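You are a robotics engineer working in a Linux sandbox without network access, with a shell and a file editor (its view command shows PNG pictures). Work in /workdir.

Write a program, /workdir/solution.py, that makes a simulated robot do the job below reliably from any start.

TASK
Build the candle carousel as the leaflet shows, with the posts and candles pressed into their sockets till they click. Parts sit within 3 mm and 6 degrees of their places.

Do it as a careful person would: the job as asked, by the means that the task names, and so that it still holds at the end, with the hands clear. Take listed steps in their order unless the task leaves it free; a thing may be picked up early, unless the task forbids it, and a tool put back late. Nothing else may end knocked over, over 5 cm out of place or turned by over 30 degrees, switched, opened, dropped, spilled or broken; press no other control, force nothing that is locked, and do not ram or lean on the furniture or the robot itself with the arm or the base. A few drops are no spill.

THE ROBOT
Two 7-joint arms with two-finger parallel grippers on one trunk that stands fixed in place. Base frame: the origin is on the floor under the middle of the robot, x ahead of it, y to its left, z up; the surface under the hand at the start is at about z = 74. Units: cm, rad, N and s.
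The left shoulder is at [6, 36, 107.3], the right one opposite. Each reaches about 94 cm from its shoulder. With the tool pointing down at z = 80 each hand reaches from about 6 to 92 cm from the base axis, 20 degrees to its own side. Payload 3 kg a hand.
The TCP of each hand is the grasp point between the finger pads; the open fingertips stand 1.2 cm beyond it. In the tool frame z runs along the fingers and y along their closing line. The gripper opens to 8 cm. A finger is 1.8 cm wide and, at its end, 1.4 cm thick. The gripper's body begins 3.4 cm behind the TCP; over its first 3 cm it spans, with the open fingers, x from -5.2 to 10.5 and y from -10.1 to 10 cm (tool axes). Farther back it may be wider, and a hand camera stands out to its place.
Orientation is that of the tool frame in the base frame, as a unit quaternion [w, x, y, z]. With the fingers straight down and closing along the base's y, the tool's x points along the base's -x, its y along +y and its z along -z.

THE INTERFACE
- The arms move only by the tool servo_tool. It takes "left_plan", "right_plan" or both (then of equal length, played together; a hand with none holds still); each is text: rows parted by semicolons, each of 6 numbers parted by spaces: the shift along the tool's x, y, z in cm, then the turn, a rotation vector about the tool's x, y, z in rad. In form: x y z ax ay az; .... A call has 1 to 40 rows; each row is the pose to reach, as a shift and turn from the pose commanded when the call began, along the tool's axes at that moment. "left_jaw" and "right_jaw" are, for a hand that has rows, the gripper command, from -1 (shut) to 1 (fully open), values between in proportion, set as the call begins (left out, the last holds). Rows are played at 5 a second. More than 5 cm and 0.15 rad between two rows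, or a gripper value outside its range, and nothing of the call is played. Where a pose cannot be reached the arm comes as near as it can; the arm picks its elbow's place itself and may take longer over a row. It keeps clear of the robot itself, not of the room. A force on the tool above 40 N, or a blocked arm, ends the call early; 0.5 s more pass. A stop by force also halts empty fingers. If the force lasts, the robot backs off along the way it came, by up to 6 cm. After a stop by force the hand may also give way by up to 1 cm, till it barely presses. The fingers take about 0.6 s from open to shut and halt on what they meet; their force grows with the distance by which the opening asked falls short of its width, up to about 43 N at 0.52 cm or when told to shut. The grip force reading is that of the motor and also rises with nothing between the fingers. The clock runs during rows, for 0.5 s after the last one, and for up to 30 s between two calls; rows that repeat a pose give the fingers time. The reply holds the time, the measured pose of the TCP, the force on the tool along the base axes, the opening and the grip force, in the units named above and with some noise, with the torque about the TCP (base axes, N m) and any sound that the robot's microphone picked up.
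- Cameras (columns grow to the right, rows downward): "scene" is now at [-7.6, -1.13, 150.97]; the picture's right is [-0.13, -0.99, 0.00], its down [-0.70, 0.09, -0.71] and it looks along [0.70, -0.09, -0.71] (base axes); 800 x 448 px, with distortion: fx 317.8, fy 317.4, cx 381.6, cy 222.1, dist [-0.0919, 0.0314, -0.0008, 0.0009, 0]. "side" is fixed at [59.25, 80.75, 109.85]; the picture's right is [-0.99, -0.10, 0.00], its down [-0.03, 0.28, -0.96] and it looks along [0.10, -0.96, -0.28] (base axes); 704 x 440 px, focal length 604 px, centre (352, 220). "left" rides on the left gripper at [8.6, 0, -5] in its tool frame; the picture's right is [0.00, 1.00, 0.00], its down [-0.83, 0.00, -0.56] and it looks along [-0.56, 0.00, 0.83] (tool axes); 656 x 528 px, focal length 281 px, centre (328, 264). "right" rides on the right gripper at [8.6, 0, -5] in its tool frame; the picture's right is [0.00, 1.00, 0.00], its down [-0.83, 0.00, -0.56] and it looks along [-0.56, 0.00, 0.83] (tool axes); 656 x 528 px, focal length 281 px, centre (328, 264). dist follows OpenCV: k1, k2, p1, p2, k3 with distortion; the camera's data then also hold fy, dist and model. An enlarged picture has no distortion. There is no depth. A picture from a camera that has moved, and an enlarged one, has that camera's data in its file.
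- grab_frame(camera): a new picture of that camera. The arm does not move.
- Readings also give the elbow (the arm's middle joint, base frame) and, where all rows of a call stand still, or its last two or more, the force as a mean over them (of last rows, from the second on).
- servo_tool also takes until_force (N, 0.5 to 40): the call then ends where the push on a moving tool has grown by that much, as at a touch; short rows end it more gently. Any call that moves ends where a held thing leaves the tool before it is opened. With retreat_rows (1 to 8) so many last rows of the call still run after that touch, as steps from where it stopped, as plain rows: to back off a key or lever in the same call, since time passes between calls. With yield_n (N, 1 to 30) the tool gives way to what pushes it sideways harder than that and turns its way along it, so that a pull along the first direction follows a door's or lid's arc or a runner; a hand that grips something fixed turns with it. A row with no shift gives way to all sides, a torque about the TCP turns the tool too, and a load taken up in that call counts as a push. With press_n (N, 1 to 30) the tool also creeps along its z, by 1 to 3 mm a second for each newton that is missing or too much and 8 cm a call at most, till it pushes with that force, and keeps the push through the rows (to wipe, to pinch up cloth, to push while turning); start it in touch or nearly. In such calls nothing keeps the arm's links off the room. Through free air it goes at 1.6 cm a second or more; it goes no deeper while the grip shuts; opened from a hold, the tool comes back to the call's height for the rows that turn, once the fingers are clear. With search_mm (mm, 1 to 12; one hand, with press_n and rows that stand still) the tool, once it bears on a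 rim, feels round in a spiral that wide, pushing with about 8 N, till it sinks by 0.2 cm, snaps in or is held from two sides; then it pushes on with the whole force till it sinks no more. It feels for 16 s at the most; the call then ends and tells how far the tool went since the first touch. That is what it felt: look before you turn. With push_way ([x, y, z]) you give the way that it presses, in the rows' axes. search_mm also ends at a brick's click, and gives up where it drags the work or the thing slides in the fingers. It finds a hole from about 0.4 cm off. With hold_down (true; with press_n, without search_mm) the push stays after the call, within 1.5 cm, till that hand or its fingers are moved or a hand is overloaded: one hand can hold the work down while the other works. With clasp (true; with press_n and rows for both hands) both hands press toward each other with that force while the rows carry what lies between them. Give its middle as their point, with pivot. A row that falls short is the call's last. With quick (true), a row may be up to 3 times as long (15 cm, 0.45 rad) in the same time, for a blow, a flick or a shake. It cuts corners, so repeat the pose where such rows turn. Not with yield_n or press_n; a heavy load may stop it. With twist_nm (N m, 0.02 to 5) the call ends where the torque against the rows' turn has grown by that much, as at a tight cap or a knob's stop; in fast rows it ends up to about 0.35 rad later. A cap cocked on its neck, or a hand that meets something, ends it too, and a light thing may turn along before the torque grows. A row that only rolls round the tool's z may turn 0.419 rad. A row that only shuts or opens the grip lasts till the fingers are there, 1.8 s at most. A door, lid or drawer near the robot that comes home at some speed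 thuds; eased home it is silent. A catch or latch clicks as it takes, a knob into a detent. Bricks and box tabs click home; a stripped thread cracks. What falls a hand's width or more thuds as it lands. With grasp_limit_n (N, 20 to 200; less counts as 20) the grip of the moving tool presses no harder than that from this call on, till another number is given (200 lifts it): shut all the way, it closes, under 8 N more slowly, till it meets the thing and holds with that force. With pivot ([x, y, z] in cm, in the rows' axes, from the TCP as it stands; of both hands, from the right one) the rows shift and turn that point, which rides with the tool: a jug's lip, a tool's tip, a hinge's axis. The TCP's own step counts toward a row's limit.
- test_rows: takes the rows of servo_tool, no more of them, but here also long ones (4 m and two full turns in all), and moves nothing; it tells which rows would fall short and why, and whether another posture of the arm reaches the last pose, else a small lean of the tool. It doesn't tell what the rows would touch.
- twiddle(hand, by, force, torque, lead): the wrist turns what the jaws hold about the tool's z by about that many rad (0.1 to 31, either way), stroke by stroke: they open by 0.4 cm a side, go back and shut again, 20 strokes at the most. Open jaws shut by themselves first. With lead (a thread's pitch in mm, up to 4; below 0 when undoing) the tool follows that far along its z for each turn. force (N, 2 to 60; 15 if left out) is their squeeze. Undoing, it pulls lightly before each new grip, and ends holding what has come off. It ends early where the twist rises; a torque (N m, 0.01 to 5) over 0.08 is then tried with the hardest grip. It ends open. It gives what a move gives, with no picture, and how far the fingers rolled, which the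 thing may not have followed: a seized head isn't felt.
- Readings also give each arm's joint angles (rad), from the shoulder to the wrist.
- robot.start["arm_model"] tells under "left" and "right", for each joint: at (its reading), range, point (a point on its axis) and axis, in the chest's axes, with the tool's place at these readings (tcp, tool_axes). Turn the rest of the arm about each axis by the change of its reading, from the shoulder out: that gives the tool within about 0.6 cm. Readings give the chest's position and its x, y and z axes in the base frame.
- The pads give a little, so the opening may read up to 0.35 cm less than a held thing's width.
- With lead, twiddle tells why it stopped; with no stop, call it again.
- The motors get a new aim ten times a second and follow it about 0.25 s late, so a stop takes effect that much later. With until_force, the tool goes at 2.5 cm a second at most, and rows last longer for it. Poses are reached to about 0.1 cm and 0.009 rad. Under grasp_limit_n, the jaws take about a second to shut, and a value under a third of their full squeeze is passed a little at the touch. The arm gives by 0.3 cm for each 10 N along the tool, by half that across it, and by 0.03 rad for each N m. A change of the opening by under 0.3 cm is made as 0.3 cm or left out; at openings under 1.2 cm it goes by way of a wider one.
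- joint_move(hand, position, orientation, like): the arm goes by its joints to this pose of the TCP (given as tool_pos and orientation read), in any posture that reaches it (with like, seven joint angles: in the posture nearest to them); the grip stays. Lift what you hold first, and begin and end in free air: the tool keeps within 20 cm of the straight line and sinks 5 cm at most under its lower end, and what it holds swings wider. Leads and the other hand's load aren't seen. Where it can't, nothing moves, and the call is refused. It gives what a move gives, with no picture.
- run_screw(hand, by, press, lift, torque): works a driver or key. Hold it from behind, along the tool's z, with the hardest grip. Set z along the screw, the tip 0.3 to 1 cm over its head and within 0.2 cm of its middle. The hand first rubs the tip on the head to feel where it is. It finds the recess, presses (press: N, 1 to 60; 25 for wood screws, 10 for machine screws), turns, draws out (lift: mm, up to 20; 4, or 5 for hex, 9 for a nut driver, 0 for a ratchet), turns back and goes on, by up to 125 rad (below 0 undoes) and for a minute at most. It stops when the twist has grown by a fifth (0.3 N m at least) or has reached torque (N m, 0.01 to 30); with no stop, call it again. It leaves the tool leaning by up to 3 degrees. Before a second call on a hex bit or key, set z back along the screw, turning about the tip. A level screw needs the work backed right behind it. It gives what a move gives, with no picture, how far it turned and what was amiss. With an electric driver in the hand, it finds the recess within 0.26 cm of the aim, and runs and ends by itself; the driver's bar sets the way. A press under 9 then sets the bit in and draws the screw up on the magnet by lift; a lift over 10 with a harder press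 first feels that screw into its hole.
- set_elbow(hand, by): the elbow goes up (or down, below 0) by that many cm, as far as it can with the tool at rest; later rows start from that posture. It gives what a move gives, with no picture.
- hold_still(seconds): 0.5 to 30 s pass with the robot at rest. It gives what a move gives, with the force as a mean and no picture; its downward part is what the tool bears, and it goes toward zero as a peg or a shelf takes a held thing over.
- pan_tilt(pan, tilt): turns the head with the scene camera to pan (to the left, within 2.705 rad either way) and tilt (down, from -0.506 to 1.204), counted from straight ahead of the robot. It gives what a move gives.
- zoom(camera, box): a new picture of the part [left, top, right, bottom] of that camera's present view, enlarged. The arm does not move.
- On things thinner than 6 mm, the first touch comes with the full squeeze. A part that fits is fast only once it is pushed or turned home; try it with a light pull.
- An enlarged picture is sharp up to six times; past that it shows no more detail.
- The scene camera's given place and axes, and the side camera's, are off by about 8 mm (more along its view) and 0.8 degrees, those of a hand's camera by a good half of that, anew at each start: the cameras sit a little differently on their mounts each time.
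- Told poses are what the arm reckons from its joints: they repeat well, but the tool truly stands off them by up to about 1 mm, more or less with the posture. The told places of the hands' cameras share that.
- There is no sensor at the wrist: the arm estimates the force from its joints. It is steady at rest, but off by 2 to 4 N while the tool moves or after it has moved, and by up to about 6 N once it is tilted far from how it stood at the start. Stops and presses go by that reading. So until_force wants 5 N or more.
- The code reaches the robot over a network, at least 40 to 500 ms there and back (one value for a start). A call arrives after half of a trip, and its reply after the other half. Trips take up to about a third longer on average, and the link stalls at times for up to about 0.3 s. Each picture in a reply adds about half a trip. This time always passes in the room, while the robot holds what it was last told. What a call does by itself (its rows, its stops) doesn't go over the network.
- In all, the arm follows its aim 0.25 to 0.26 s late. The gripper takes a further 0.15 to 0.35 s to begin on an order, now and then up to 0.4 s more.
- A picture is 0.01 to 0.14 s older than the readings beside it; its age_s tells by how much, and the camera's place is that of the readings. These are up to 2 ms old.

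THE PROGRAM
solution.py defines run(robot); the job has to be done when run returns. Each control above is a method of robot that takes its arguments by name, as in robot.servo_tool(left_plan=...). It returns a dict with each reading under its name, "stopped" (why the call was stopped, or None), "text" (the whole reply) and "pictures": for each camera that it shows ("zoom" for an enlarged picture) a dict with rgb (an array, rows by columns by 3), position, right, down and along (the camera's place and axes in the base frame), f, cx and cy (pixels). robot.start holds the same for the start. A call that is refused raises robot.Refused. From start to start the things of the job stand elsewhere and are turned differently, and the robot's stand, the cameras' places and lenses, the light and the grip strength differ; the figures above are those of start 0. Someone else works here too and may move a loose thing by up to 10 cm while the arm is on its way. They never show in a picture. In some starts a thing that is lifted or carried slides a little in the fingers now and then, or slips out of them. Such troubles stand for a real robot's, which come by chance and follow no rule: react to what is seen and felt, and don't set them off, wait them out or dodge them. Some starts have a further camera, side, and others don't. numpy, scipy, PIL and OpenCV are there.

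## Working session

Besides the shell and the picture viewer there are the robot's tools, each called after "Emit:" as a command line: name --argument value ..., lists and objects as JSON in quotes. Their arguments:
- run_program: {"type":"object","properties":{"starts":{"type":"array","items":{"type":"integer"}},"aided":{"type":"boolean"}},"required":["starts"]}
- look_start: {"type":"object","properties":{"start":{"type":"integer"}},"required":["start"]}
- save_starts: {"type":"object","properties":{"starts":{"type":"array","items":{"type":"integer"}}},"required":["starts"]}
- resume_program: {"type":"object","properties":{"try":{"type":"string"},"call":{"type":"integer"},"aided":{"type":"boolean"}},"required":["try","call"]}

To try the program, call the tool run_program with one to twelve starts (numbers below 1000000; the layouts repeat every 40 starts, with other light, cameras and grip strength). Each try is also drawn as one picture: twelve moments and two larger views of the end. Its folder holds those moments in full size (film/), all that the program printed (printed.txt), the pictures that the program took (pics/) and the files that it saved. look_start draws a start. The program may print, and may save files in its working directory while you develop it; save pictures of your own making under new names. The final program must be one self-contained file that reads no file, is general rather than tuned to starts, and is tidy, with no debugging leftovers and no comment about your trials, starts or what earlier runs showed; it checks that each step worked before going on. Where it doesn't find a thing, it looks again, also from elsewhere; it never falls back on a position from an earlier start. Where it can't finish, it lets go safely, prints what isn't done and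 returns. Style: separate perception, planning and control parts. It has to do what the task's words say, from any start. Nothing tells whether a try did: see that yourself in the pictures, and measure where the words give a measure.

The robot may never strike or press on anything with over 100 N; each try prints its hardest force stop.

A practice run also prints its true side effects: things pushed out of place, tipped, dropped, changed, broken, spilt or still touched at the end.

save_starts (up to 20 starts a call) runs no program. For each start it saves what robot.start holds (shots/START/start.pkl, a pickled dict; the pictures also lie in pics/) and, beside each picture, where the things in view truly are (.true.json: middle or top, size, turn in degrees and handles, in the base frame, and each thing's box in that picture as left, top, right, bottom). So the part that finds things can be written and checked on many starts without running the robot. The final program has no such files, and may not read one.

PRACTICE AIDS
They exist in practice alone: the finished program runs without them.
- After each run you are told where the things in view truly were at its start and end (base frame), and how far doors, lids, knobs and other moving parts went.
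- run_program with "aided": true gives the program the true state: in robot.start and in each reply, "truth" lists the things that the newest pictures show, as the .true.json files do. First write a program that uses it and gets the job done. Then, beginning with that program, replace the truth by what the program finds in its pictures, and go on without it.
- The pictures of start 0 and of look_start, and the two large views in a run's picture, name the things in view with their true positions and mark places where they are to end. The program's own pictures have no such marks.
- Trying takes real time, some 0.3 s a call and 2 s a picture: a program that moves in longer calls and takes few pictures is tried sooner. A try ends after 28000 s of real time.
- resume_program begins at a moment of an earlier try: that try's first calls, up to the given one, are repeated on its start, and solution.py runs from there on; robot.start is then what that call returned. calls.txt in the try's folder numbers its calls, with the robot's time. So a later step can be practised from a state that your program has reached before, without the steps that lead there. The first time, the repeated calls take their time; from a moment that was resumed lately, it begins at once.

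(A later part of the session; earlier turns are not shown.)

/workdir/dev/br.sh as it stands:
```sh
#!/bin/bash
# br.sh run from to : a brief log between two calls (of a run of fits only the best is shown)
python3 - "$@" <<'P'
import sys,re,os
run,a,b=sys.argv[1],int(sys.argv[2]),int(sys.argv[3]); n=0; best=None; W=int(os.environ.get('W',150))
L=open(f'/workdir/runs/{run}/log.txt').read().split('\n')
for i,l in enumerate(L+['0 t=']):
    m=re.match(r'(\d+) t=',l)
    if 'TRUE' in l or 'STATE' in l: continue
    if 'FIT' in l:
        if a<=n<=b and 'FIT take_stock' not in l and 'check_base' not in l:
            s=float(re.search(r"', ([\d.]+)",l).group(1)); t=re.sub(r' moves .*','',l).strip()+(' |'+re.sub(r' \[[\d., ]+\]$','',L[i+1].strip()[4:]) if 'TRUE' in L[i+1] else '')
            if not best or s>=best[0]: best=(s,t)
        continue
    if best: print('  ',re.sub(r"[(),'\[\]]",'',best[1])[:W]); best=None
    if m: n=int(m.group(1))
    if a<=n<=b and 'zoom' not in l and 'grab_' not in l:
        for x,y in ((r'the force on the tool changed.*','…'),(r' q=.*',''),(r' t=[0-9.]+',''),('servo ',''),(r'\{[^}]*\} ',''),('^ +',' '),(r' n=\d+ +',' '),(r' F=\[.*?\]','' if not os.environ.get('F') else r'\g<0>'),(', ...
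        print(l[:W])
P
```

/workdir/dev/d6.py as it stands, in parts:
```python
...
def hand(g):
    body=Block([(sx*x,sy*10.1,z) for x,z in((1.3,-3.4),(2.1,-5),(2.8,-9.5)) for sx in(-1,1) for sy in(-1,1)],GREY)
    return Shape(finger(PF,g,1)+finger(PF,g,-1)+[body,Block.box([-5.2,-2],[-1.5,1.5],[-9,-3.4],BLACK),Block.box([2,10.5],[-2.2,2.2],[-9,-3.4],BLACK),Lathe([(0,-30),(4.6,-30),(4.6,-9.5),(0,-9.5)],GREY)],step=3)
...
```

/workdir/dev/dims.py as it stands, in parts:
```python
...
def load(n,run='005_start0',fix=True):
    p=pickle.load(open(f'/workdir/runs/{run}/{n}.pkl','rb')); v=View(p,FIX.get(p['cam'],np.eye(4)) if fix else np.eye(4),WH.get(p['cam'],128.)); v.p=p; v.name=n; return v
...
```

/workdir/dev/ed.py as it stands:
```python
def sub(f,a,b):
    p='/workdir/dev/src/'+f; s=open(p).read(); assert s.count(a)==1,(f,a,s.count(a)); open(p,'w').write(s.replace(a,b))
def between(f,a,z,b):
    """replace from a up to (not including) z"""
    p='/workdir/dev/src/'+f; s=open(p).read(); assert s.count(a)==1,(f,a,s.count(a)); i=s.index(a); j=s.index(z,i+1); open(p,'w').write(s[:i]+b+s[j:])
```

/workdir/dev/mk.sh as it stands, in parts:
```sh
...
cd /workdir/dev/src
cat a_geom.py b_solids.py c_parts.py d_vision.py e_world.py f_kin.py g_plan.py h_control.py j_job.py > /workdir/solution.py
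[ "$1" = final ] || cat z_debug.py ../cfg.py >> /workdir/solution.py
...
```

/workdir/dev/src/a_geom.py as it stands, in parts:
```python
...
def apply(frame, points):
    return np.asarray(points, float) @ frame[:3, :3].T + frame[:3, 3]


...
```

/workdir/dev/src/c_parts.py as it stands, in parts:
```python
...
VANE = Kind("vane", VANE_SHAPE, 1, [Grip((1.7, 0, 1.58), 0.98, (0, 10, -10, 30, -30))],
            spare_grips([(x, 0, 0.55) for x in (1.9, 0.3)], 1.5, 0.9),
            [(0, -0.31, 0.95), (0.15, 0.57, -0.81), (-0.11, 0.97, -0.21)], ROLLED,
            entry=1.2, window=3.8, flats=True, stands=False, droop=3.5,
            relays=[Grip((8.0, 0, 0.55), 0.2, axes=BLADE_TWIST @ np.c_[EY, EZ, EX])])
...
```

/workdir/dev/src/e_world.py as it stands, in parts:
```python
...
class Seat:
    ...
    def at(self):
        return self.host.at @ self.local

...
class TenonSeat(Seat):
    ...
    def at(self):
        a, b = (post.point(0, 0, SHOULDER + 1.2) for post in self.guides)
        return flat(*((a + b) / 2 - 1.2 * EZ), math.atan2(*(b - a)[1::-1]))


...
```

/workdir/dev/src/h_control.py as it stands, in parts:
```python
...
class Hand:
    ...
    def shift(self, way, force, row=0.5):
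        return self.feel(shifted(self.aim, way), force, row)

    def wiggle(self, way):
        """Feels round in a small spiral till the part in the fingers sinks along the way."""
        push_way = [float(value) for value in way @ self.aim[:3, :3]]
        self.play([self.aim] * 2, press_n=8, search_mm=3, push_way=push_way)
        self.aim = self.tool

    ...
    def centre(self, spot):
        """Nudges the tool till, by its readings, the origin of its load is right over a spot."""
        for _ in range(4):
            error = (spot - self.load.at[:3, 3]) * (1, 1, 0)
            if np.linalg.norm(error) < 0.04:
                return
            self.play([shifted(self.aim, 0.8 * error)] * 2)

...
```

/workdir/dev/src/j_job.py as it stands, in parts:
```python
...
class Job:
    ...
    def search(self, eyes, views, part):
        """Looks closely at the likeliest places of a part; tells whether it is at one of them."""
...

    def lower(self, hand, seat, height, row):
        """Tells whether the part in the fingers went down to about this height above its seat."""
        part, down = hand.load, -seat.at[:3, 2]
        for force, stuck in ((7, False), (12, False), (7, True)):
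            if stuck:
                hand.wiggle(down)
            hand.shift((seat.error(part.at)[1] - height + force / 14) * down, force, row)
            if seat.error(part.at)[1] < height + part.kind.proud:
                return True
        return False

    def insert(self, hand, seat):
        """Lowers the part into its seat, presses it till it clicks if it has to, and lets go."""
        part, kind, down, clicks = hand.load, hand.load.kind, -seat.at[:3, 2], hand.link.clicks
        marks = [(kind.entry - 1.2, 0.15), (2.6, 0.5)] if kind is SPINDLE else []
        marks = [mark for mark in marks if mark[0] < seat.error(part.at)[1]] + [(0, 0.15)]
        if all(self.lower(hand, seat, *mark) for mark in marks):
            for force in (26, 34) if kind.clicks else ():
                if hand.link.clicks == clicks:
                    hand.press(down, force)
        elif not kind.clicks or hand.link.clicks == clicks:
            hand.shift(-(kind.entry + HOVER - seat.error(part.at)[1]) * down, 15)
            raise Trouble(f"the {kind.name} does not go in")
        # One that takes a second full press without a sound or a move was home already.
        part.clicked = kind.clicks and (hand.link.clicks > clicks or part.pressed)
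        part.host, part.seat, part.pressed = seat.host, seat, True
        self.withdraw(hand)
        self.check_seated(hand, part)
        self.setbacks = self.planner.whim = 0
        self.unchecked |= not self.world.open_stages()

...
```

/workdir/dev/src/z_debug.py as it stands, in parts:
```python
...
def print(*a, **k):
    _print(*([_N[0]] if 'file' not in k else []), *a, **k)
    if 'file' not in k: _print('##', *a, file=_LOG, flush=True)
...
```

```bash
cd /workdir; echo == 95; F=1 W=200 dev/br.sh 038_start95 530 575; echo == 139; F=1 W=200 dev/br.sh 038_start139 528 578
```

```text
== 95
530 right travel<deliver<forward p=[64.0 -35.46 100.5] F=[1.5 -1.7 -1.8] gap=0.93
531 right travel<deliver<forward p=[64.72 -7.88 100.41] F=[0.9 -2.0 -2.5] gap=0.93
   FIT fit_held vane 0.91 63.93 -10.72 99.4 -103.8 3.0 | vane 64.1 -10.7 99.4 -104.0 2
534 right line_up<deliver<forward p=[64.92 -7.98 98.34] F=[1.0 0.5 0.7] gap=0.93
   FIT line_up vane 0.91 64.08 -10.79 97.19 -104.0 1.1 spindle 0.87 65.6 -4.1 87.47 76.1 1.0 vane 0.81 59.18 -5.99 95.07 -163.7 2.7 vane 0.8 70.65 -8.78 94.88 -44.0 4.4 vane 0.77 60.78 0.63 95.01 136.1 3
537 right line_up<deliver<forward p=[64.93 -7.91 98.32] F=[-0.5 -0.5 0.6] gap=0.93
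538 right deliver<forward p=[64.92 -7.92 97.92] F=[1.6 -1.8 0.3] gap=0.93
539 right centre<deliver<forward p=[64.91 -7.8 97.89] F=[-1.3 0.1 -0.7] gap=0.93
540 right centre<deliver<forward p=[65.03 -7.9 97.91] F=[1.0 0.9 1.0] gap=0.93
541 right centre<deliver<forward p=[64.9 -7.89 97.9] F=[1.6 0.4 -0.6] gap=0.93
542 right centre<deliver<forward p=[64.9 -7.8 97.91] F=[1.3 0.3 -0.9] gap=0.93
 CENTRE vane [-0.03 -0.06] 4 [-0.05  0.06]
543 right lower<<genexpr><insert p=[64.98 -7.77 97.58] F=[0.9 -1.4 -2.1] gap=0.93
 TEXT ["stopped in row 7 (right hand): …
544 right lower<<genexpr><insert p=[64.98 -7.87 97.55] F=[1.3 -0.9 0.2] gap=0.93
 TEXT ["stopped in row 5 (right hand): …
545 right wiggle<lower<<genexpr> p=[65.14 -7.61 97.54] F=[0.8 -3.4 6.1] gap=0.93
 TEXT ['the right tool went since the first touch: [0.1 0.2 -0.01]'] STOP None
546 right lower<<genexpr><insert p=[65.08 -7.67 97.41] F=[-0.4 -1.6 2.0] gap=0.93
 TEXT ["stopped in row 6 (right hand): …
 LOWER vane [-0.03  0.07  1.49  0.24 -0.05] [0.12 0.22 1.01 0.54 1.09]
547 right insert<deliver<forward p=[64.97 -7.56 98.3] F=[2.9 -1.9 -1.2] gap=0.93
## the vane does not go in
548 right back_off<take_stock p=[64.99 -7.6 103.31] F=[0.7 -0.7 -3.2] gap=0.93
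549 right rest<back_off<take_stock p=[59.62 -45.96 104.13] F=[1.6 -1.4 -1.3] gap=0.93
550 left travel<take_stock p=[62.95 18.01 105.99] F=[0.9 -0.4 0.4] gap=8.0
552 left watch<attend<deliver p=[69.17 9.25 117.83] F=[1.8 -1.4 0.7] gap=8.0
554 right travel<deliver<forward p=[64.84 -7.82 104.06] F=[1.7 -0.1 -0.5] gap=0.93
555 right travel<deliver<forward p=[64.88 -7.85 100.33] F=[1.7 -0.5 -0.5] gap=0.93
   FIT fit_held vane 0.93 64.01 -10.56 99.06 -104.1 4.2 | vane 64.2 -10.6 99.0 -104.0 5
558 right line_up<deliver<forward p=[64.98 -7.88 98.25] F=[1.7 -1.3 0.1] gap=0.93
   FIT line_up vane 0.93 64.13 -10.7 97.18 -104.0 1.4 spindle 0.88 65.53 -4.02 87.47 75.8 0.3 vane 0.74 58.99 -5.87 94.99 -163.9 3.4 vane 0.82 70.46 -8.71 94.96 -44.2 3.8 vane 0.71 60.62 0.75 94.93 135.9
561 right line_up<deliver<forward p=[64.68 -7.78 98.22] F=[0.6 -2.5 -0.4] gap=0.93
   FIT line_up vane 0.93 63.87 -10.61 97.13 -104.0 0.5 spindle 0.85 65.52 -4.03 87.47 75.8 0.3 vane 0.77 58.99 -5.88 94.98 -163.9 3.4 vane 0.82 70.45 -8.73 94.95 -44.2 3.8 vane 0.74 60.62 0.73 94.94 135.
564 right line_up<deliver<forward p=[64.66 -7.78 98.21] F=[0.3 -0.9 0.7] gap=0.93
565 right deliver<forward p=[64.7 -7.8 97.78] F=[2.5 -0.5 0.9] gap=0.93
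566 right centre<deliver<forward p=[64.71 -7.7 97.78] F=[2.2 -1.3 1.5] gap=0.93
567 right centre<deliver<forward p=[64.7 -7.82 97.8] F=[1.7 -0.9 -1.5] gap=0.93
568 right centre<deliver<forward p=[64.71 -7.69 97.79] F=[0.6 -0.9 1.1] gap=0.93
569 right centre<deliver<forward p=[64.59 -7.82 97.79] F=[2.8 -3.6 -0.6] gap=0.93
 CENTRE vane [ 0.01 -0.04] 4 [-0.1  -0.06]
570 right lower<<genexpr><insert p=[64.61 -7.8 96.34] F=[1.4 -2.9 -1.3] gap=0.93
 TEXT ["stopped in row 14 (right hand): …
 LOWER vane [-0.09 -0.06  1.47  0.1  -0.26] [-0.07 -0.04  0.02  0.1  -0.26]
571 right set_gap<release<withdraw p=[64.61 -7.8 96.34] F=[1.4 -2.9 -1.8] gap=2.53
572 right withdraw<insert<deliver p=[64.58 -7.77 102.36] F=[1.0 -1.9 0.6] gap=2.53
   FIT fit vane 0.87 63.91 -10.69 95.02 -104.4 4.2 spindle 0.89 65.56 -4.08 87.52 75.4 0.7 vane 0.78 59.07 -5.94 95.07 -164.4 3.2 vane 0.82 70.51 -8.87 94.93 -44.7 4.4 vane 0.87 60.74 0.66 95.05 135.4 3.
 SEATED vane [0.03 0.1  0.07 0.  ] False
575 left travel<inspect p=[61.99 26.03 97.94] F=[0.9 -1.6 1.9] gap=8.0
== 139
528 right set_gap<ease<pick p=[64.11 -35.18 79.05] F=[-4.3 1.3 0.6] gap=0.91
529 right pick<fetch p=[64.25 -35.4 81.5] F=[-1.3 0.5 -0.1] gap=0.91
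530 left watch<attend<deliver p=[69.63 10.61 118.11] F=[-0.1 -2.1 -0.4] gap=8.02
532 right travel<deliver<forward p=[64.29 -35.38 100.47] F=[0.2 2.2 -0.7] gap=0.91
533 right travel<deliver<forward p=[65.2 -7.03 100.43] F=[-1.5 1.1 0.8] gap=0.91
   FIT fit_held vane 0.94 64.62 -9.86 99.53 -103.8 3.0 | vane 64.5 -9.9 99.4 -104.0 3
536 right line_up<deliver<forward p=[65.09 -6.99 98.27] F=[-0.8 2.8 1.5] gap=0.91
   FIT line_up vane 0.94 64.53 -9.95 97.15 -103.5 0.7 spindle 0.9 66.11 -3.34 87.49 76.2 0.5 vane 0.76 59.56 -5.14 95.01 -163.6 3.5 vane 0.79 71.06 -7.97 95.0 -43.6 3.4 vane 0.78 61.2 1.48 94.94 136.5 3.
539 right line_up<deliver<forward p=[65.08 -6.92 98.29] F=[-0.2 1.1 1.2] gap=0.91
540 right deliver<forward p=[65.12 -6.89 97.92] F=[-0.8 0.2 1.9] gap=0.91
 CENTRE vane [0.03 0.01] 0 [0.03 0.01]
541 right lower<<genexpr><insert p=[65.14 -6.88 97.57] F=[-0.2 0.3 2.1] gap=0.91
 TEXT ["stopped in row 7 (right hand): …
542 right lower<<genexpr><insert p=[65.12 -6.91 97.2] F=[0.1 1.2 0.5] gap=0.91
 TEXT ["stopped in row 9 (right hand): …
543 right wiggle<lower<<genexpr> p=[64.88 -6.95 97.1] F=[0.6 0.1 6.7] gap=0.91
 TEXT ['the right tool went since the first touch: [-0.25 -0.03 -0.06]'] STOP None
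544 right lower<<genexpr><insert p=[64.94 -6.88 97.03] F=[-1.3 1.4 3.1] gap=0.91
 TEXT ["stopped in row 5 (right hand): …
 LOWER vane [0.03 0.02 1.5  0.2  0.26] [-0.12  0.03  0.62  0.26 -0.32]
545 right insert<deliver<forward p=[64.85 -6.93 98.23] F=[-1.6 0.8 -1.2] gap=0.91
## the vane does not go in
546 right back_off<take_stock p=[64.85 -6.9 103.26] F=[0.8 1.0 -0.1] gap=0.91
547 right rest<back_off<take_stock p=[59.73 -45.95 104.25] F=[-0.3 2.1 0.4] gap=0.91
548 left travel<take_stock p=[63.02 18.0 105.98] F=[-0.5 -1.2 0.3] gap=8.02
550 left watch<attend<deliver p=[65.37 11.47 118.08] F=[-0.5 -1.7 -1.1] gap=8.02
552 right travel<deliver<forward p=[65.08 -6.58 104.28] F=[-0.3 1.2 0.8] gap=0.91
553 right travel<deliver<forward p=[65.01 -6.62 100.3] F=[-0.3 1.2 0.7] gap=0.91
   FIT fit_held vane 0.91 64.49 -9.38 98.76 -103.8 10.8 | vane 64.4 -9.4 98.7 -104.0 11
## the vane has shifted in the fingers
556 left watch<attend<deliver p=[59.81 15.26 123.32] F=[-0.2 -2.3 -1.4] gap=8.02
558 right travel<deliver<forward p=[65.04 -6.62 100.22] F=[0.4 -0.3 0.8] gap=0.91
559 right travel<deliver<forward p=[65.06 -6.62 100.12] F=[0.4 0.1 0.5] gap=0.91
   FIT fit_along vane 0.84 64.43 -9.61 99.15 -103.7 1.0 | vane 64.3 -9.6 99.1 -104.0 0
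562 right line_up<deliver<forward p=[65.12 -6.56 98.13] F=[-1.2 2.1 0.1] gap=0.91
   FIT line_up vane 0.86 64.5 -9.57 97.25 -104.1 2.1 spindle 0.87 66.02 -3.12 87.48 80.9 0.8 vane 0.79 59.54 -5.56 94.88 -158.8 4.5 vane 0.76 71.23 -7.42 95.01 -38.8 3.3 vane 0.85 60.63 1.17 94.91 141.2 
565 right line_up<deliver<forward p=[65.21 -6.86 98.04] F=[0.6 0.8 2.1] gap=0.91
   FIT line_up vane 0.89 64.84 -9.86 97.06 -99.3 0.9 spindle 0.89 66.05 -3.11 87.46 81.1 0.9 vane 0.84 59.56 -5.53 94.86 -158.7 4.5 vane 0.81 71.25 -7.37 95.03 -38.7 3.1 vane 0.8 60.63 1.2 94.86 141.3 4.
568 right line_up<deliver<forward p=[65.19 -6.81 98.06] F=[0.9 2.2 1.7] gap=0.91
569 right deliver<forward p=[65.2 -6.82 97.63] F=[0.3 2.7 1.6] gap=0.91
 CENTRE vane [-0.01 -0.  ] 0 [-0.01 -0.  ]
570 right lower<<genexpr><insert p=[65.2 -6.85 96.17] F=[0.3 0.9 0.6] gap=0.91
 TEXT ["stopped in row 14 (right hand): …
 LOWER vane [-0.03 -0.    1.48  0.06 -0.  ] [-0.03 -0.03  0.02  0.06 -0.  ]
571 right set_gap<release<withdraw p=[65.2 -6.84 96.17] F=[0.1 0.8 0.1] gap=2.55
572 right withdraw<insert<deliver p=[65.19 -6.83 102.06] F=[0.6 0.0 -1.5] gap=2.55
   FIT fit vane 0.84 64.79 -9.93 94.91 -99.0 4.3 spindle 0.86 66.02 -3.16 87.47 80.8 0.9 vane 0.8 59.51 -5.59 94.86 -159.0 4.6 vane 0.83 71.2 -7.49 95.02 -39.0 3.3 vane 0.63 60.62 1.14 94.9 141.0 4.2 van
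 SEATED vane [0.04 0.07 0.07 0.  ] False
575 left travel<inspect p=[62.07 25.96 118.95] F=[-0.9 -2.2 -0.1] gap=8.02
576 left travel<inspect p=[61.99 25.94 97.99] F=[-1.0 -2.9 0.9] gap=8.02
577 right travel<inspect p=[61.94 -25.98 98.03] F=[0.7 2.6 0.3] gap=7.98
```

```bash
cd /workdir; cat > dev/ins.py <<'E'
import sys,re,glob,collections
for run in sys.argv[1:]:
    C=collections.defaultdict(collections.Counter); bad=[]
    for f in sorted(glob.glob(f'/workdir/runs/{run}_*/log.txt')):
        n=0; k=0; vi=0
        for l in open(f):
            m=re.match(r'(\d+) t=',l)
            if m:
                k=int(m.group(1))
                if 'lower<' in l: n+=1
            if 'LOWER' in l:
                kind=l.split()[1]; C[kind][n]+=1
                if kind=='vane': vi+=1
                if n>1: bad.append((f.split('/')[3],k,kind,vi if kind=='vane' else '',n))
                n=0
    print(run,{k:dict(v) for k,v in C.items()}); print('  ',bad)
E
python3 dev/ins.py 024 025 026 027 028 029 030 031 032 037 038
```

```text
024 {'turntable': {1: 5}, 'tree': {1: 8}, 'post': {1: 3, 4: 1}, 'candle': {2: 2, 1: 5}, 'crossbar': {1: 1}}
   [('024_start47', 255, 'candle', '', 2), ('024_start48', 261, 'post', '', 4), ('024_start48', 379, 'candle', '', 2)]
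025 {}
   []
026 {'turntable': {1: 10}, 'tree': {1: 20}, 'post': {1: 19, 2: 1}, 'candle': {1: 35, 4: 3, 2: 2}, 'crossbar': {1: 10}, 'spindle': {1: 30}, 'vane': {1: 60, 4: 1}}
   [('026_start40', 271, 'candle', '', 4), ('026_start41', 253, 'candle', '', 4), ('026_start42', 248, 'candle', '', 2), ('026_start44', 303, 'candle', '', 4), ('026_start56', 298, 'candle', '', 2), ('026_start86', 153, 'post', '', 2), ('026_start86', 507, 'vane', 6, 4)]
027 {'turntable': {1: 9}, 'tree': {1: 16}, 'post': {1: 16}, 'candle': {1: 25, 2: 2, 4: 1}, 'crossbar': {1: 6}, 'spindle': {1: 18}, 'vane': {1: 23}}
   [('027_start83', 337, 'candle', '', 2), ('027_start97', 249, 'candle', '', 4), ('027_start97', 341, 'candle', '', 2)]
028 {}
   []
029 {}
   []
030 {}
   []
031 {'turntable': {1: 1}, 'tree': {1: 2}, 'post': {1: 2}, 'candle': {1: 4}, 'crossbar': {1: 1}, 'spindle': {1: 3}, 'vane': {1: 6}}
   []
032 {'turntable': {1: 9}, 'tree': {1: 14}}
   []
037 {'turntable': {1: 10}, 'tree': {1: 20}, 'post': {1: 19, 2: 1}, 'candle': {2: 1, 1: 36, 4: 3}, 'crossbar': {1: 10}, 'spindle': {1: 30}, 'vane': {1: 60}}
   [('037_start128', 225, 'candle', '', 2), ('037_start131', 327, 'candle', '', 4), ('037_start135', 259, 'candle', '', 4), ('037_start136', 259, 'candle', '', 4), ('037_start137', 187, 'post', '', 2)]
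038 {'turntable': {1: 12}, 'tree': {1: 20}, 'post': {1: 20}, 'candle': {1: 31, 2: 5, 4: 4}, 'crossbar': {1: 10}, 'spindle': {1: 29, 2: 1}, 'vane': {1: 60, 4: 3}}
   [('038_start139', 544, 'vane', 6, 4), ('038_start89', 316, 'candle', '', 2), ('038_start89', 544, 'vane', 6, 4), ('038_start90', 262, 'candle', '', 2), ('038_start91', 300, 'candle', '', 4), ('038_start92', 213, 'candle', '', 4), ('038_start92', 275, 'candle', '', 2), ('038_start93', 296, 'candle', '', 4), ('038_start94', 294, 'candle', '', 4), ('038_start94', 327, 'candle', '', 2), ('038_start95', 546, 'vane', 6, 4), ('038_start96', 219, 'candle', '', 2), ('038_start96', 376, 'spindle', '', 2)]
```

```bash
cd /workdir/runs; python3 - <<'E'
import cv2,numpy as np
ims=[cv2.imread(f) for f in ('038_start95/fit_536.jpg','038_start95/fit_560.jpg','038_start139/fit_538.jpg')]
cv2.imwrite('/workdir/view/a.png',np.vstack(ims))
E
grep -A9 "FIT line_up" 038_start95/log.txt | tail -42 | grep -v "^[0-9]" | cut -c1-900 | grep -v "TRUE vane" | sed 's/np.float64//g' | tail -12
```

```text
      TRUE spindle [65.7, -4.1, 87.4] -104.0 1 [77.8, 97.1]
--
   FIT line_up [('vane', 0.91, [64.08, -10.79, 97.19], -104.0, 1.1), ('spindle', 0.87, [65.6, -4.1, 87.47], 76.1, 1.0), ('vane', 0.81, [59.18, -5.99, 95.07], -163.7, 2.7), ('vane', 0.8, [70.65, -8.78, 94.88], -44.0, 4.4), ('vane', 0.77, [60.78, 0.63, 95.01], 136.1, 3.1), ('vane', 0.83, [67.4, 2.53, 94.9], 76.0, 3.9), ('vane', 0.82, [72.28, -2.23, 94.84], 15.9, 4.6)] moves [array([ 0.02,  0.02,  0.02,  0.2 ,  0.11, -0.09]), array([ 0.02,  0.06, -0.01, -0.  , -0.  ,  0.  ]), array([ 0.01, -0.  , -0.03, -0.08,  0.06,  0.11])]
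      TRUE spindle [65.7, -4.1, 87.4] -104.0 1 [77.8, 97.1]
--
   FIT line_up [('vane', 0.93, [64.13, -10.7, 97.18], -104.0, 1.4), ('spindle', 0.88, [65.53, -4.02, 87.47], 75.8, 0.3), ('vane', 0.74, [58.99, -5.87, 94.99], -163.9, 3.4), ('vane', 0.82, [70.46, -8.71, 94.96], -44.2, 3.8), ('vane', 0.71, [60.62, 0.75, 94.93], 135.9, 3.6), ('vane', 0.86, [67.25, 2.62, 94.92], 75.8, 3.7), ('vane', 0.8, [72.12, -2.16, 94.93], 15.7, 3.9)] moves [array([ 0.02, -0.01, -0.01,  0.08,  0.18, -0.25]), array([ 0.06,  0.07, -0.  , -0.  , -0.  , -0.  ]), array([ 0.01, -0.  , -0.  , -0.79, -0.12, -0.28])]
      TRUE spindle [65.6, -4.0, 87.4] -104.0 0 [77.9, 97.0]
--
   FIT line_up [('vane', 0.93, [63.87, -10.61, 97.13], -104.0, 0.5), ('spindle', 0.85, [65.52, -4.03, 87.47], 75.8, 0.3), ('vane', 0.77, [58.99, -5.88, 94.98], -163.9, 3.4), ('vane', 0.82, [70.45, -8.73, 94.95], -44.2, 3.8), ('vane', 0.74, [60.62, 0.73, 94.94], 135.8, 3.5), ('vane', 0.85, [67.25, 2.61, 94.92], 75.8, 3.7), ('vane', 0.79, [72.11, -2.18, 94.93], 15.6, 3.9)] moves [array([ 0.01, -0.03, -0.  , -0.16, -0.1 ,  0.  ]), array([-0.01, -0.  , -0.  ,  0.  ,  0.  , -0.  ]), array([-0.  ,  0.  , -0.  ,  0.04, -0.03, -0.02])]
      TRUE spindle [65.6, -4.0, 87.4] -104.0 0 [77.9, 97.0]
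```

View /workdir/view/a.png

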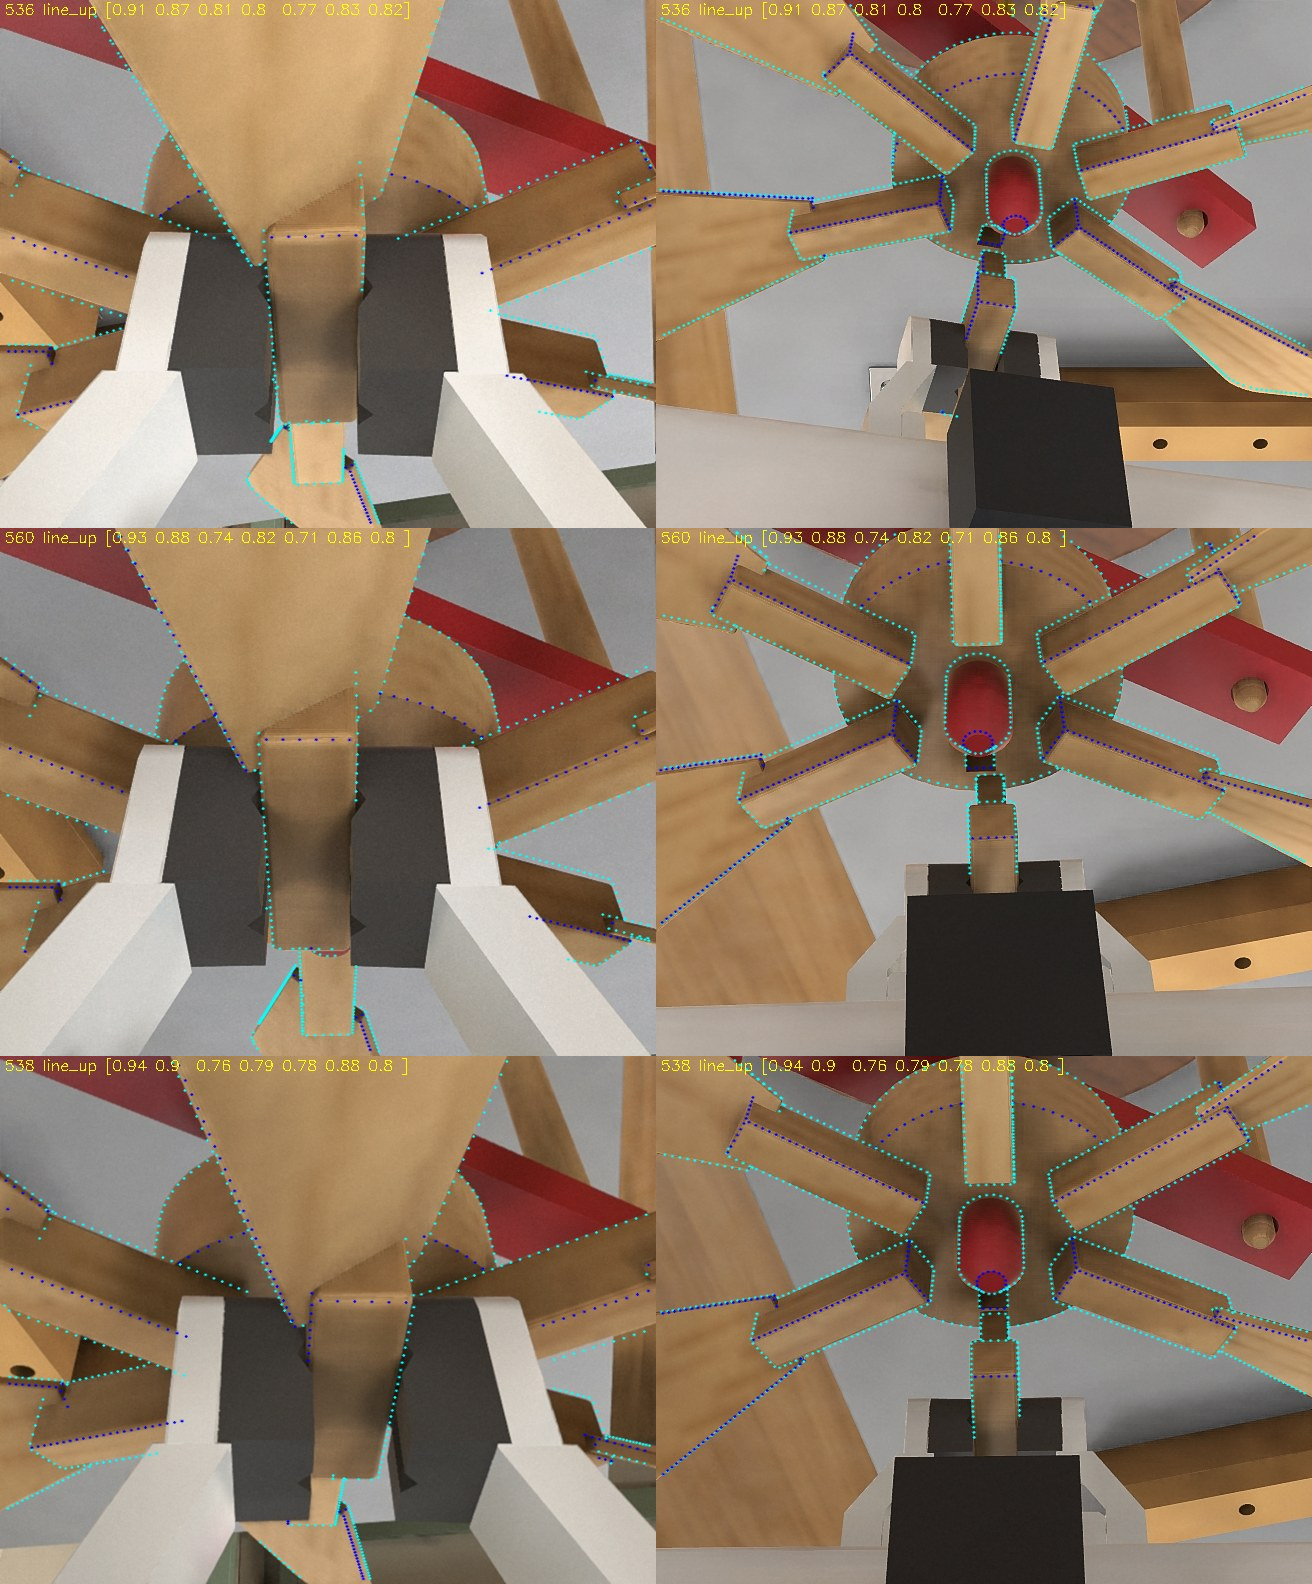

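```bash
cd /workdir/runs; python3 - <<'E'
import pickle
d=pickle.load(open('038_start95/fit_536.pkl','rb'))
for t in d['truth']:
    if 'vane' in t['name'] or 'spindle' in t['name']: print(t)
E
cat ../dev/off.py
```

```text
{'name': 'fan spindle', 'centre': [65.7, -4.1, 87.4], 'size': [6.2, 6.2, 19.1], 'yaw': -104.0, 'tilt': 1, 'foot_top_z': [77.8, 97.1]}
{'name': 'fan vane', 'centre': [64.2, -10.7, 97.1], 'size': [10.2, 3.8, 3.0], 'yaw': -104.0, 'tilt': 1, 'foot_top_z': [95.6, 98.7]}
{'name': 'fan vane', 'centre': [59.3, -6.0, 95.1], 'size': [10.2, 3.8, 3.0], 'yaw': -164.0, 'tilt': 3, 'foot_top_z': [93.3, 96.8]}
{'name': 'fan vane', 'centre': [70.8, -8.8, 94.9], 'size': [10.2, 3.8, 3.0], 'yaw': -44.0, 'tilt': 5, 'foot_top_z': [93.0, 96.8]}
{'name': 'fan vane', 'centre': [60.9, 0.6, 95.0], 'size': [10.2, 3.8, 3.0], 'yaw': 136.0, 'tilt': 3, 'foot_top_z': [93.2, 96.8]}
{'name': 'fan vane', 'centre': [67.5, 2.5, 94.9], 'size': [10.2, 3.8, 3.0], 'yaw': 76.0, 'tilt': 4, 'foot_top_z': [93.0, 96.8]}
{'name': 'fan vane', 'centre': [72.4, -2.2, 94.8], 'size': [10.2, 3.8, 3.0], 'yaw': 16.0, 'tilt': 5, 'foot_top_z': [92.9, 96.7]}
import sys,pickle,glob,time,json
for _f in ('a_geom','b_solids','c_parts','d_vision','e_world','f_kin','g_plan','h_control','j_job'): exec(compile(open(f'/workdir/dev/src/{_f}.py').read(),_f+'.py','exec'))
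np.set_printoptions(suppress=True,precision=2,linewidth=200)
KINDS={k.name:k for k in(BASE,TURNTABLE,TREE,POST,CANDLE,CROSSBAR,SPINDLE,VANE)}
def draw(v,things,blockers=(),sc=1,label=''):
    im=cv2.resize(np.clip(v.rgb,0,255).astype(np.uint8)[...,::-1].copy(),None,fx=sc,fy=sc,interpolation=cv2.INTER_CUBIC if sc>=1 else cv2.INTER_AREA)
    for t in things:
        e,o=visible_edges(v,t,[*things,*blockers],most=3000)
        for (x,y),k in zip(v.project(e.point)[0],o): cv2.circle(im,(int(((x+.5)*sc-.5)*16),int(((y+.5)*sc-.5)*16)),12,(255,255,0) if k else (255,0,0),-1,cv2.LINE_AA,4)
    cv2.putText(im,label,(4,14),0,.5,(0,255,255),1)
    return im
def sheet(ims,out='/workdir/view/a.png',nc=3):
    h=max(i.shape[0] for i in ims); w=max(i.shape[1] for i in ims); nc=min(nc,len(ims))
    M=np.zeros((h*((len(ims)+nc-1)//nc),w*nc,3),np.uint8)
    for k,i in enumerate(ims): M[k//nc*h:k//nc*h+i.shape[0],k%nc*w:k%nc*w+i.shape[1]]=i
    cv2.imwrite(out,M)
def loadfit(run,n):
    d=pickle.load(open(f'/workdir/runs/{run}/fit_{n:03d}.pkl','rb')); w=World(); al=[]
    for i,(name,at,host) in enumerate(d['world']):
        t=Thing(min(RACKS,key=lambda r:abs(r.shape.bounds[1,0]-(8.5 if at[0,3]>85 else 13 if at[1,3]<0 else 10.5))).shape,at) if name=='rack' else Part(KINDS[name],at); al.append(t); (w.racks if name=='rack' else w.parts).append(t)
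    for t,(name,at,host) in zip(al,d['world']):
        if host is not None: t.host=al[host]
    V=[]
    for x in d['views']:
        v=View(x['picture'],white=x['white'],blockers=[Thing(hand_shape(round(g,1),camera=bool(i)),at) for i,(at,g) in enumerate(zip(x['hands'],x['gaps']))]); v.at=x['at']; V.append(v)
    return w,V,[al[i] for i in d['things']],d
def loadsurvey(run):
    out=[]
    if run.startswith('006'):
        d=pickle.load(open(f'/workdir/runs/{run}/survey.pkl','rb')); return [[View(p,white=table_colour(View(q[0]))) for p in q] for q in(d[:6],d[6:])]
    for side in('left','right'):
        fs=[f for f in sorted(glob.glob(f'/workdir/runs/{run}/pics/*_{side}.png')) if '/000_' not in f][:7]
        P=[dict(json.load(open(f[:-3]+'json')),rgb=cv2.imread(f)[...,::-1]) for f in fs]
        w=table_colour(View(P[0])); out.append([View(p,white=w) for p in P[1:]])
    return out
```

```bash
cd /workdir; cat > dev/vb.py <<'E'
import sys,re,glob,ast,collections,numpy as np
np.set_printoptions(suppress=True,precision=3,linewidth=200)
R=collections.defaultdict(list)
for run in sys.argv[1:]:
    for f in sorted(glob.glob(f'/workdir/runs/{run}_*/log.txt')):
        L=open(f).read().split('\n'); last=None; p0=None; n=0; watch=None
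        for i,l in enumerate(L):
            if 'watch<' in l and ' p=' in l: watch=re.search(r'p=(\[.*?\])',l).group(1)
            if "FIT line_up [('vane'" in l:
                F=ast.literal_eval(l[l.index('[('):l.index(' moves')]); T=[ast.literal_eval(re.search(r'\[.*?\]',x).group(0)) for x in L[i+1:i+1+len(F)] if 'TRUE' in x]
                last=(F,T); n=0
            if 'lower<' in l and re.match(r'\d+ t=',l): n+=1
            if 'LOWER vane' in l and last and len(last[1])==len(last[0]):
                F,T=last; E=np.array([np.array(a[2])-b for a,b in zip(F,T)]); yaw=np.radians([a[3] for a in F])
                rad=np.c_[np.cos(yaw),np.sin(yaw),0*yaw]; tan=np.array([-rad[0,1],rad[0,0],0])
                o=np.array(re.findall(r'-?\d+\.\d*',l),float)
                e=E[0]-E[1]
                R[len(F)-1].append([e@rad[0],e@tan,e[2],o[:2]@rad[0,:2],o[5:7]@rad[0,:2],o[:2]@tan[:2],o[5:7]@tan[:2],n,F[0][3]])
                if len(F)==7: print(f.split('/')[3],np.array(R[6][-1]),watch)
                last=None
for k in sorted(R): print(k,len(R[k]),np.mean(R[k],0),np.std(R[k],0)[:7])
E
python3 dev/vb.py 026 027 031 037 038
```

```text
026_start40 [   0.019   -0.078   -0.03    -0.013    0.015   -0.034    0.024    1.    -103.4  ] [60.36, 17.02, 113.55]
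026_start41 [   0.12    -0.018   -0.02    -0.014    0.016   -0.025    0.015    1.    -106.1  ] [72.95, 11.34, 110.49]
026_start42 [   0.012   -0.049   -0.05    -0.024   -0.041   -0.027    0.041    1.    -103.9  ] [59.79, 16.89, 112.94]
026_start43 [  -0.083   -0.04    -0.06    -0.036    0.028    0.022    0.058    1.    -103.2  ] [59.96, 13.14, 113.88]
026_start44 [  -0.039   -0.011   -0.03    -0.011   -0.012    0.039    0.08     1.    -105.4  ] [59.73, 16.85, 113.73]
026_start45 [   0.061   -0.035    0.      -0.078   -0.016    0.02     0.058    1.    -105.4  ] [69.64, 12.42, 118.66]
026_start53 [   0.042    0.04    -0.04    -0.013    0.013    0.058    0.034    1.    -103.   ] [73.41, 11.72, 119.05]
026_start56 [   0.031   -0.044   -0.07     0.014   -0.005   -0.017    0.019    1.    -103.3  ] [59.53, 14.62, 113.45]
026_start58 [  -0.015   -0.107   -0.06     0.007   -0.017   -0.07     0.027    1.    -103.9  ] [60.62, 16.99, 113.79]
026_start86 [   0.164   -0.083    0.05    -0.043   -0.337    0.051    0.072    4.    -103.7  ] [73.47, 11.3, 119.2]
026_start86 [   0.036   -0.022    0.03     0.021   -0.005   -0.046    0.019    1.    -103.5  ] [65.14, 18.38, 114.43]
027_start84 [   0.051    0.001   -0.01     0.008    0.017    0.012    0.065    1.    -102.2  ] [75.71, 14.8, 113.43]
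031_start98 [   0.01     0.044   -0.03    -0.066   -0.068   -0.068   -0.017    1.    -104.   ] [59.59, 16.45, 113.14]
037_start128 [  -0.046   -0.022   -0.05     0.015    0.007    0.024    0.095    1.    -104.   ] [59.7, 16.68, 113.42]
037_start129 [   0.041   -0.      -0.01     0.036    0.032    0.019    0.039    1.    -103.8  ] [69.81, 11.53, 118.48]
037_start130 [   0.039   -0.031   -0.06     0.008   -0.014   -0.029   -0.025    1.    -105.3  ] [59.43, 13.32, 112.89]
037_start131 [   0.019   -0.078   -0.07    -0.069   -0.047    0.076    0.112    1.    -103.4  ] [60.31, 12.93, 114.11]
037_start132 [   0.106    0.069    0.03    -0.039   -0.005   -0.01     0.019    1.    -104.6  ] [72.86, 11.5, 110.84]
037_start133 [   0.107   -0.015   -0.04     0.007    0.056    0.012    0.065    1.    -104.   ] [70.0, 12.91, 119.13]
037_start134 [   0.083   -0.053    0.01     0.022    0.064   -0.006    0.034    1.    -102.3  ] [75.75, 14.88, 114.16]
037_start135 [   0.157   -0.037   -0.03    -0.008    0.06    -0.044    0.008    1.    -106.6  ] [70.01, 9.84, 118.45]
037_start136 [  -0.092   -0.043   -0.09    -0.022   -0.046    0.005    0.02     1.    -103.9  ] [60.28, 14.97, 113.59]
037_start137 [   0.085   -0.01     0.04    -0.007    0.012    0.029    0.034    1.    -103.8  ] [69.25, 12.87, 118.79]
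038_start138 [  -0.      -0.082   -0.02    -0.002   -0.027    0.01     0.024    1.    -103.7  ] [59.38, 16.88, 113.49]
038_start139 [   0.102    0.045   -0.04    -0.026   -0.001    0.025   -0.124    4.    -103.5  ] [69.63, 10.61, 118.11]
038_start139 [  0.051  -0.002   0.      0.005   0.034  -0.03   -0.025   1.    -99.3  ] [59.81, 15.26, 123.32]
038_start89 [   0.241    0.024    0.11    -0.002   -0.172    0.01     0.033    4.    -102.9  ] [60.21, 15.5, 124.27]
038_start89 [  0.145   0.054   0.02   -0.01   -0.004  -0.001   0.04    1.    -95.6  ] [65.62, 27.01, 111.7]
038_start90 [   0.066   -0.042   -0.1     -0.005   -0.012    0.051    0.038    1.    -107.4  ] [59.18, 14.06, 113.78]
038_start91 [   0.024    0.027   -0.02    -0.051    0.01    -0.044    0.044    1.    -104.   ] [59.86, 14.39, 123.82]
038_start92 [   0.008    0.012   -0.05     0.024    0.056   -0.015    0.023    1.    -102.4  ] [60.0, 16.04, 123.35]
038_start93 [   0.078    0.019   -0.05    -0.039   -0.034    0.032    0.053    1.    -104.   ] [59.48, 16.66, 113.83]
038_start94 [   0.065   -0.057   -0.01     0.01     0.015    0.002    0.024    1.    -103.4  ] [60.93, 16.33, 123.4]
038_start95 [   0.092    0.002    0.02    -0.061   -0.242   -0.046    0.063    4.    -104.   ] [65.03, 14.63, 123.11]
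038_start95 [  -0.007   -0.053   -0.04     0.08     0.056   -0.073   -0.058    1.    -104.   ] [69.17, 9.25, 117.83]
038_start96 [  -0.014    0.058   -0.04     0.012    0.032   -0.007    0.038    1.    -103.2  ] [70.27, 10.4, 118.94]
1 37 [ 0.036  0.008 -0.053  0.     0.056 -0.015  0.017  1.    28.481] [0.045 0.055 0.03  0.026 0.043 0.029 0.038]
2 36 [ 0.054  0.005 -0.04   0.002  0.064 -0.006 -0.017  1.    62.081] [0.043 0.05  0.043 0.024 0.03  0.03  0.04 ]
3 35 [  0.017  -0.018  -0.036  -0.015   0.02   -0.02   -0.055   1.    121.52 ] [0.039 0.059 0.035 0.031 0.038 0.029 0.04 ]
4 35 [  0.02    0.013  -0.047  -0.007   0.045   0.011   0.044   1.    -31.451] [0.041 0.054 0.035 0.028 0.035 0.026 0.052]
5 34 [  -0.024   -0.026   -0.028   -0.019   -0.029   -0.006   -0.031    1.    -154.565] [0.042 0.057 0.028 0.026 0.029 0.029 0.031]
6 36 [   0.049   -0.017   -0.022   -0.01    -0.016   -0.003    0.03     1.333 -103.614] [0.068 0.044 0.042 0.032 0.08  0.037 0.042]
```

```bash
cd /workdir; python3 - <<'E'
import re,glob,collections,numpy as np
np.set_printoptions(suppress=True,precision=2,linewidth=200)
H=collections.defaultdict(list)
for run in ('026','027','031','032','037','038'):
    for f in sorted(glob.glob(f'runs/{run}_*/log.txt')):
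        for l in open(f):
            if 'LOWER' in l:
                o=np.array(re.findall(r'-?\d+\.\d*',l),float)
                if o[7]<1.5: H[l.split()[1]].append(o[7])
for k,v in H.items(): print(k,len(v),np.percentile(v,[0,2,10,50,90,98,100]))
E
for r in "038_start91 292 303" "038_start93 286 299" "038_start92 270 278"; do echo; F=1 W=170 dev/br.sh $r | grep -v TEXT; done
```

```text
turntable 51 [-0.04 -0.03 -0.01  0.02  0.06  0.08  0.1 ]
tree 92 [-0.2  -0.18 -0.16 -0.13 -0.11 -0.09 -0.08]
post 78 [0.04 0.07 0.08 0.11 0.14 0.14 0.14]
candle 152 [-0.04  0.02  0.11  0.14  0.17  0.19  0.2 ]
crossbar 37 [-0.09 -0.07 -0.02  0.02  0.06  0.09  0.12]
spindle 37 [0.   0.02 0.06 0.11 0.16 0.18 0.19]
vane 213 [-0.1  -0.07 -0.03  0.01  0.04  0.11  1.01]

292 left deliver<forward p=[64.23 -12.88 82.76] F=[0.5 -1.0 0.0] gap=1.16
293 left centre<deliver<forward p=[64.14 -12.86 82.76] F=[0.9 -0.9 -0.2] gap=1.16
294 left centre<deliver<forward p=[64.14 -12.86 82.75] F=[1.1 -0.9 -0.5] gap=1.16
295 left centre<deliver<forward p=[64.25 -12.86 82.75] F=[0.5 -0.4 -0.1] gap=1.16
296 left centre<deliver<forward p=[64.14 -12.96 82.75] F=[0.8 0.0 -0.5] gap=1.16
 CENTRE candle [ 0.05 -0.  ] 4 [-0.04 -0.08]
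297 left lower<<genexpr><insert p=[64.18 -12.89 82.21] F=[0.6 0.9 -0.2] gap=1.16
298 left lower<<genexpr><insert p=[64.19 -12.91 82.17] F=[0.3 0.1 0.7] gap=1.16
299 left wiggle<lower<<genexpr> p=[64.55 -12.78 81.05] F=[-2.0 5.2 9.5] gap=1.16
300 left lower<<genexpr><insert p=[64.58 -12.81 81.06] F=[-1.0 1.2 1.4] gap=1.16
 LOWER candle [-0.04 -0.08  1.67  0.27 -0.  ] [ 0.4   0.07 -0.02  0.26 -0.  ]
301 left set_gap<press<insert p=[64.5 -12.79 81.07] F=[0.1 1.0 0.2] gap=1.16
302 left press<insert<deliver p=[64.54 -12.85 80.25] F=[-0.3 -0.8 0.1] gap=1.16
303 left set_gap<release<withdraw p=[64.44 -12.75 80.23] F=[-0.3 0.1 -0.1] gap=2.64

   FIT fit_held candle 0.95 67.17 7.42 83.93 -87.4 0.8 | candle 74.5 0.5 79.5 25.0 0
287 left line_up<deliver<forward p=[67.08 7.43 83.15] F=[-2.6 -0.2 1.3] gap=1.15
   FIT line_up candle 0.95 67.09 7.55 82.14 -87.8 0.5 base 0.87 65.85 -1.32 75.87 137.1 0.1 | candle 74.5 0.5 79.5 25.0 0
290 left line_up<deliver<forward p=[67.06 7.4 83.0] F=[-2.2 0.2 1.5] gap=1.15
291 left deliver<forward p=[67.09 7.4 82.58] F=[-1.5 0.1 0.3] gap=1.15
292 left centre<deliver<forward p=[67.17 7.3 82.58] F=[-1.1 0.0 0.5] gap=1.15
 CENTRE candle [-0.05  0.08] 1 [ 0.02 -0.01]
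293 left lower<<genexpr><insert p=[67.2 7.31 82.23] F=[-1.6 -0.8 0.8] gap=1.15
294 left lower<<genexpr><insert p=[67.2 7.32 82.19] F=[-1.6 -0.3 1.1] gap=1.15
295 left wiggle<lower<<genexpr> p=[67.24 7.29 81.09] F=[-2.0 1.0 2.9] gap=1.15
296 left lower<<genexpr><insert p=[67.25 7.3 81.1] F=[-2.2 1.0 1.2] gap=1.15
 LOWER candle [ 0.02 -0.02  1.62  0.08 -0.  ] [ 0.08 -0.02  0.14  0.33  0.  ]
297 left set_gap<press<insert p=[67.24 7.3 81.1] F=[-2.3 1.1 1.0] gap=1.12
298 left press<insert<deliver p=[67.33 7.32 80.96] F=[-3.0 1.7 1.1] gap=1.12
299 left set_gap<release<withdraw p=[67.22 7.3 80.96] F=[-1.9 0.6 0.0] gap=2.62

270 left centre<deliver<forward p=[74.34 0.61 82.76] F=[0.2 1.1 0.1] gap=1.14
271 left centre<deliver<forward p=[74.23 0.55 82.77] F=[-0.1 1.3 -0.1] gap=1.14
272 left centre<deliver<forward p=[74.24 0.67 82.73] F=[-0.3 1.2 -0.3] gap=1.14
273 left centre<deliver<forward p=[74.35 0.53 82.73] F=[-1.1 1.3 1.0] gap=1.14
 CENTRE candle [0.05 0.02] 4 [ 0.08 -0.05]
274 left lower<<genexpr><insert p=[74.32 0.56 82.23] F=[-0.2 0.9 0.7] gap=1.14
275 left lower<<genexpr><insert p=[74.36 0.52 81.2] F=[0.7 1.7 1.4] gap=1.14
 LOWER candle [ 0.08 -0.06  1.64  0.07 -0.  ] [ 0.08 -0.07  0.11  0.19  0.  ]
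276 left set_gap<press<insert p=[74.29 0.55 81.17] F=[1.6 1.8 3.7] gap=1.1
277 left press<insert<deliver p=[74.38 0.55 81.09] F=[0.0 2.7 3.9] gap=1.1
278 left set_gap<release<withdraw p=[74.28 0.56 80.97] F=[0.5 1.1 1.0] gap=2.7
```

```bash
cd /workdir/dev; python3 - <<'E'
from ed import *
between('j_job.py','''    def lower(self, hand, seat, height, row):''','''    def insert(self, hand, seat):''','''    def lower(self, hand, seat, height, row):
        """Tells whether the part in the fingers went down to about this height above its seat."""
        def push(force):
            hand.shift((seat.error(part.at)[1] - height + force / 14) * down, force, row)
            return seat.error(part.at)[1] < height + kind.proud

        def push_beside(offset):
            hand.shift((seat.error(part.at)[1] - kind.entry - 0.3) * down, 15)
            hand.centre(apply(seat.at, (offset, 0, kind.entry)))
            return push(7)

        part, kind, down = hand.load, hand.load.kind, -seat.at[:3, 2]
        if kind is VANE:    # it is held beside its peg, so a hard push on the rim would tip it
            return push(7) or any(push_beside(offset) for offset in (0.15, -0.15, 0.3))
        if push(7) or push(12):
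            return True
        hand.wiggle(down)
        return push(7)

''')
sub('h_control.py','''        for _ in range(4):
            error = (spot - self.load.at[:3, 3]) * (1, 1, 0)
            if np.linalg.norm(error) < 0.04:
''','''        for tolerance in np.linspace(0.04, 0.08, 8):
            error = (spot - self.load.at[:3, 3]) * (1, 1, 0)
            if np.linalg.norm(error) < tolerance:
''')
E
./st.sh 038_start89 | tail -5; ./st.sh 038_start139 | tail -5; cat st.sh; grep -n STATE ../runs/038_start89/log.txt | tail -8;  grep -n STATE ../runs/038_start139/log.txt | tail -8
```

```text
30:crossbar 38:crossbar 53:base 62:turntable 89:tree 113:tree 139:post 171:post 200:candle 231:candle 259:candle 289:candle 322:crossbar 352:spindle 378:vane 406:vane 432:vane 459:vane 485:vane 514:vane 564:vane 
30:crossbar 44:base 54:turntable 63:turntable 90:tree 118:tree 144:post 174:post 207:candle 237:candle 269:candle 298:candle 327:crossbar 355:spindle 385:vane 412:vane 439:vane 464:vane 491:vane 519:vane 
#!/bin/bash
# the saved states of a run, each with the kind that is taken next
awk '/STATE/{s=$2} /FIT refresh/{if(s!=""){gsub(/[^a-z]/,"",$3); printf "%s:%s ",s,$3; s=""}}' /workdir/runs/$1/log.txt; echo
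1118:   STATE 459
1281:   STATE 485
1338:   STATE 514
1430:   STATE 548
1537:   STATE 560
1542:   STATE 564
3763:   STATE 624
3768:   STATE 628
869:   STATE 385
914:   STATE 412
961:   STATE 439
1014:   STATE 464
1178:   STATE 491
1240:   STATE 519
1474:   STATE 574
1480:   STATE 579
```

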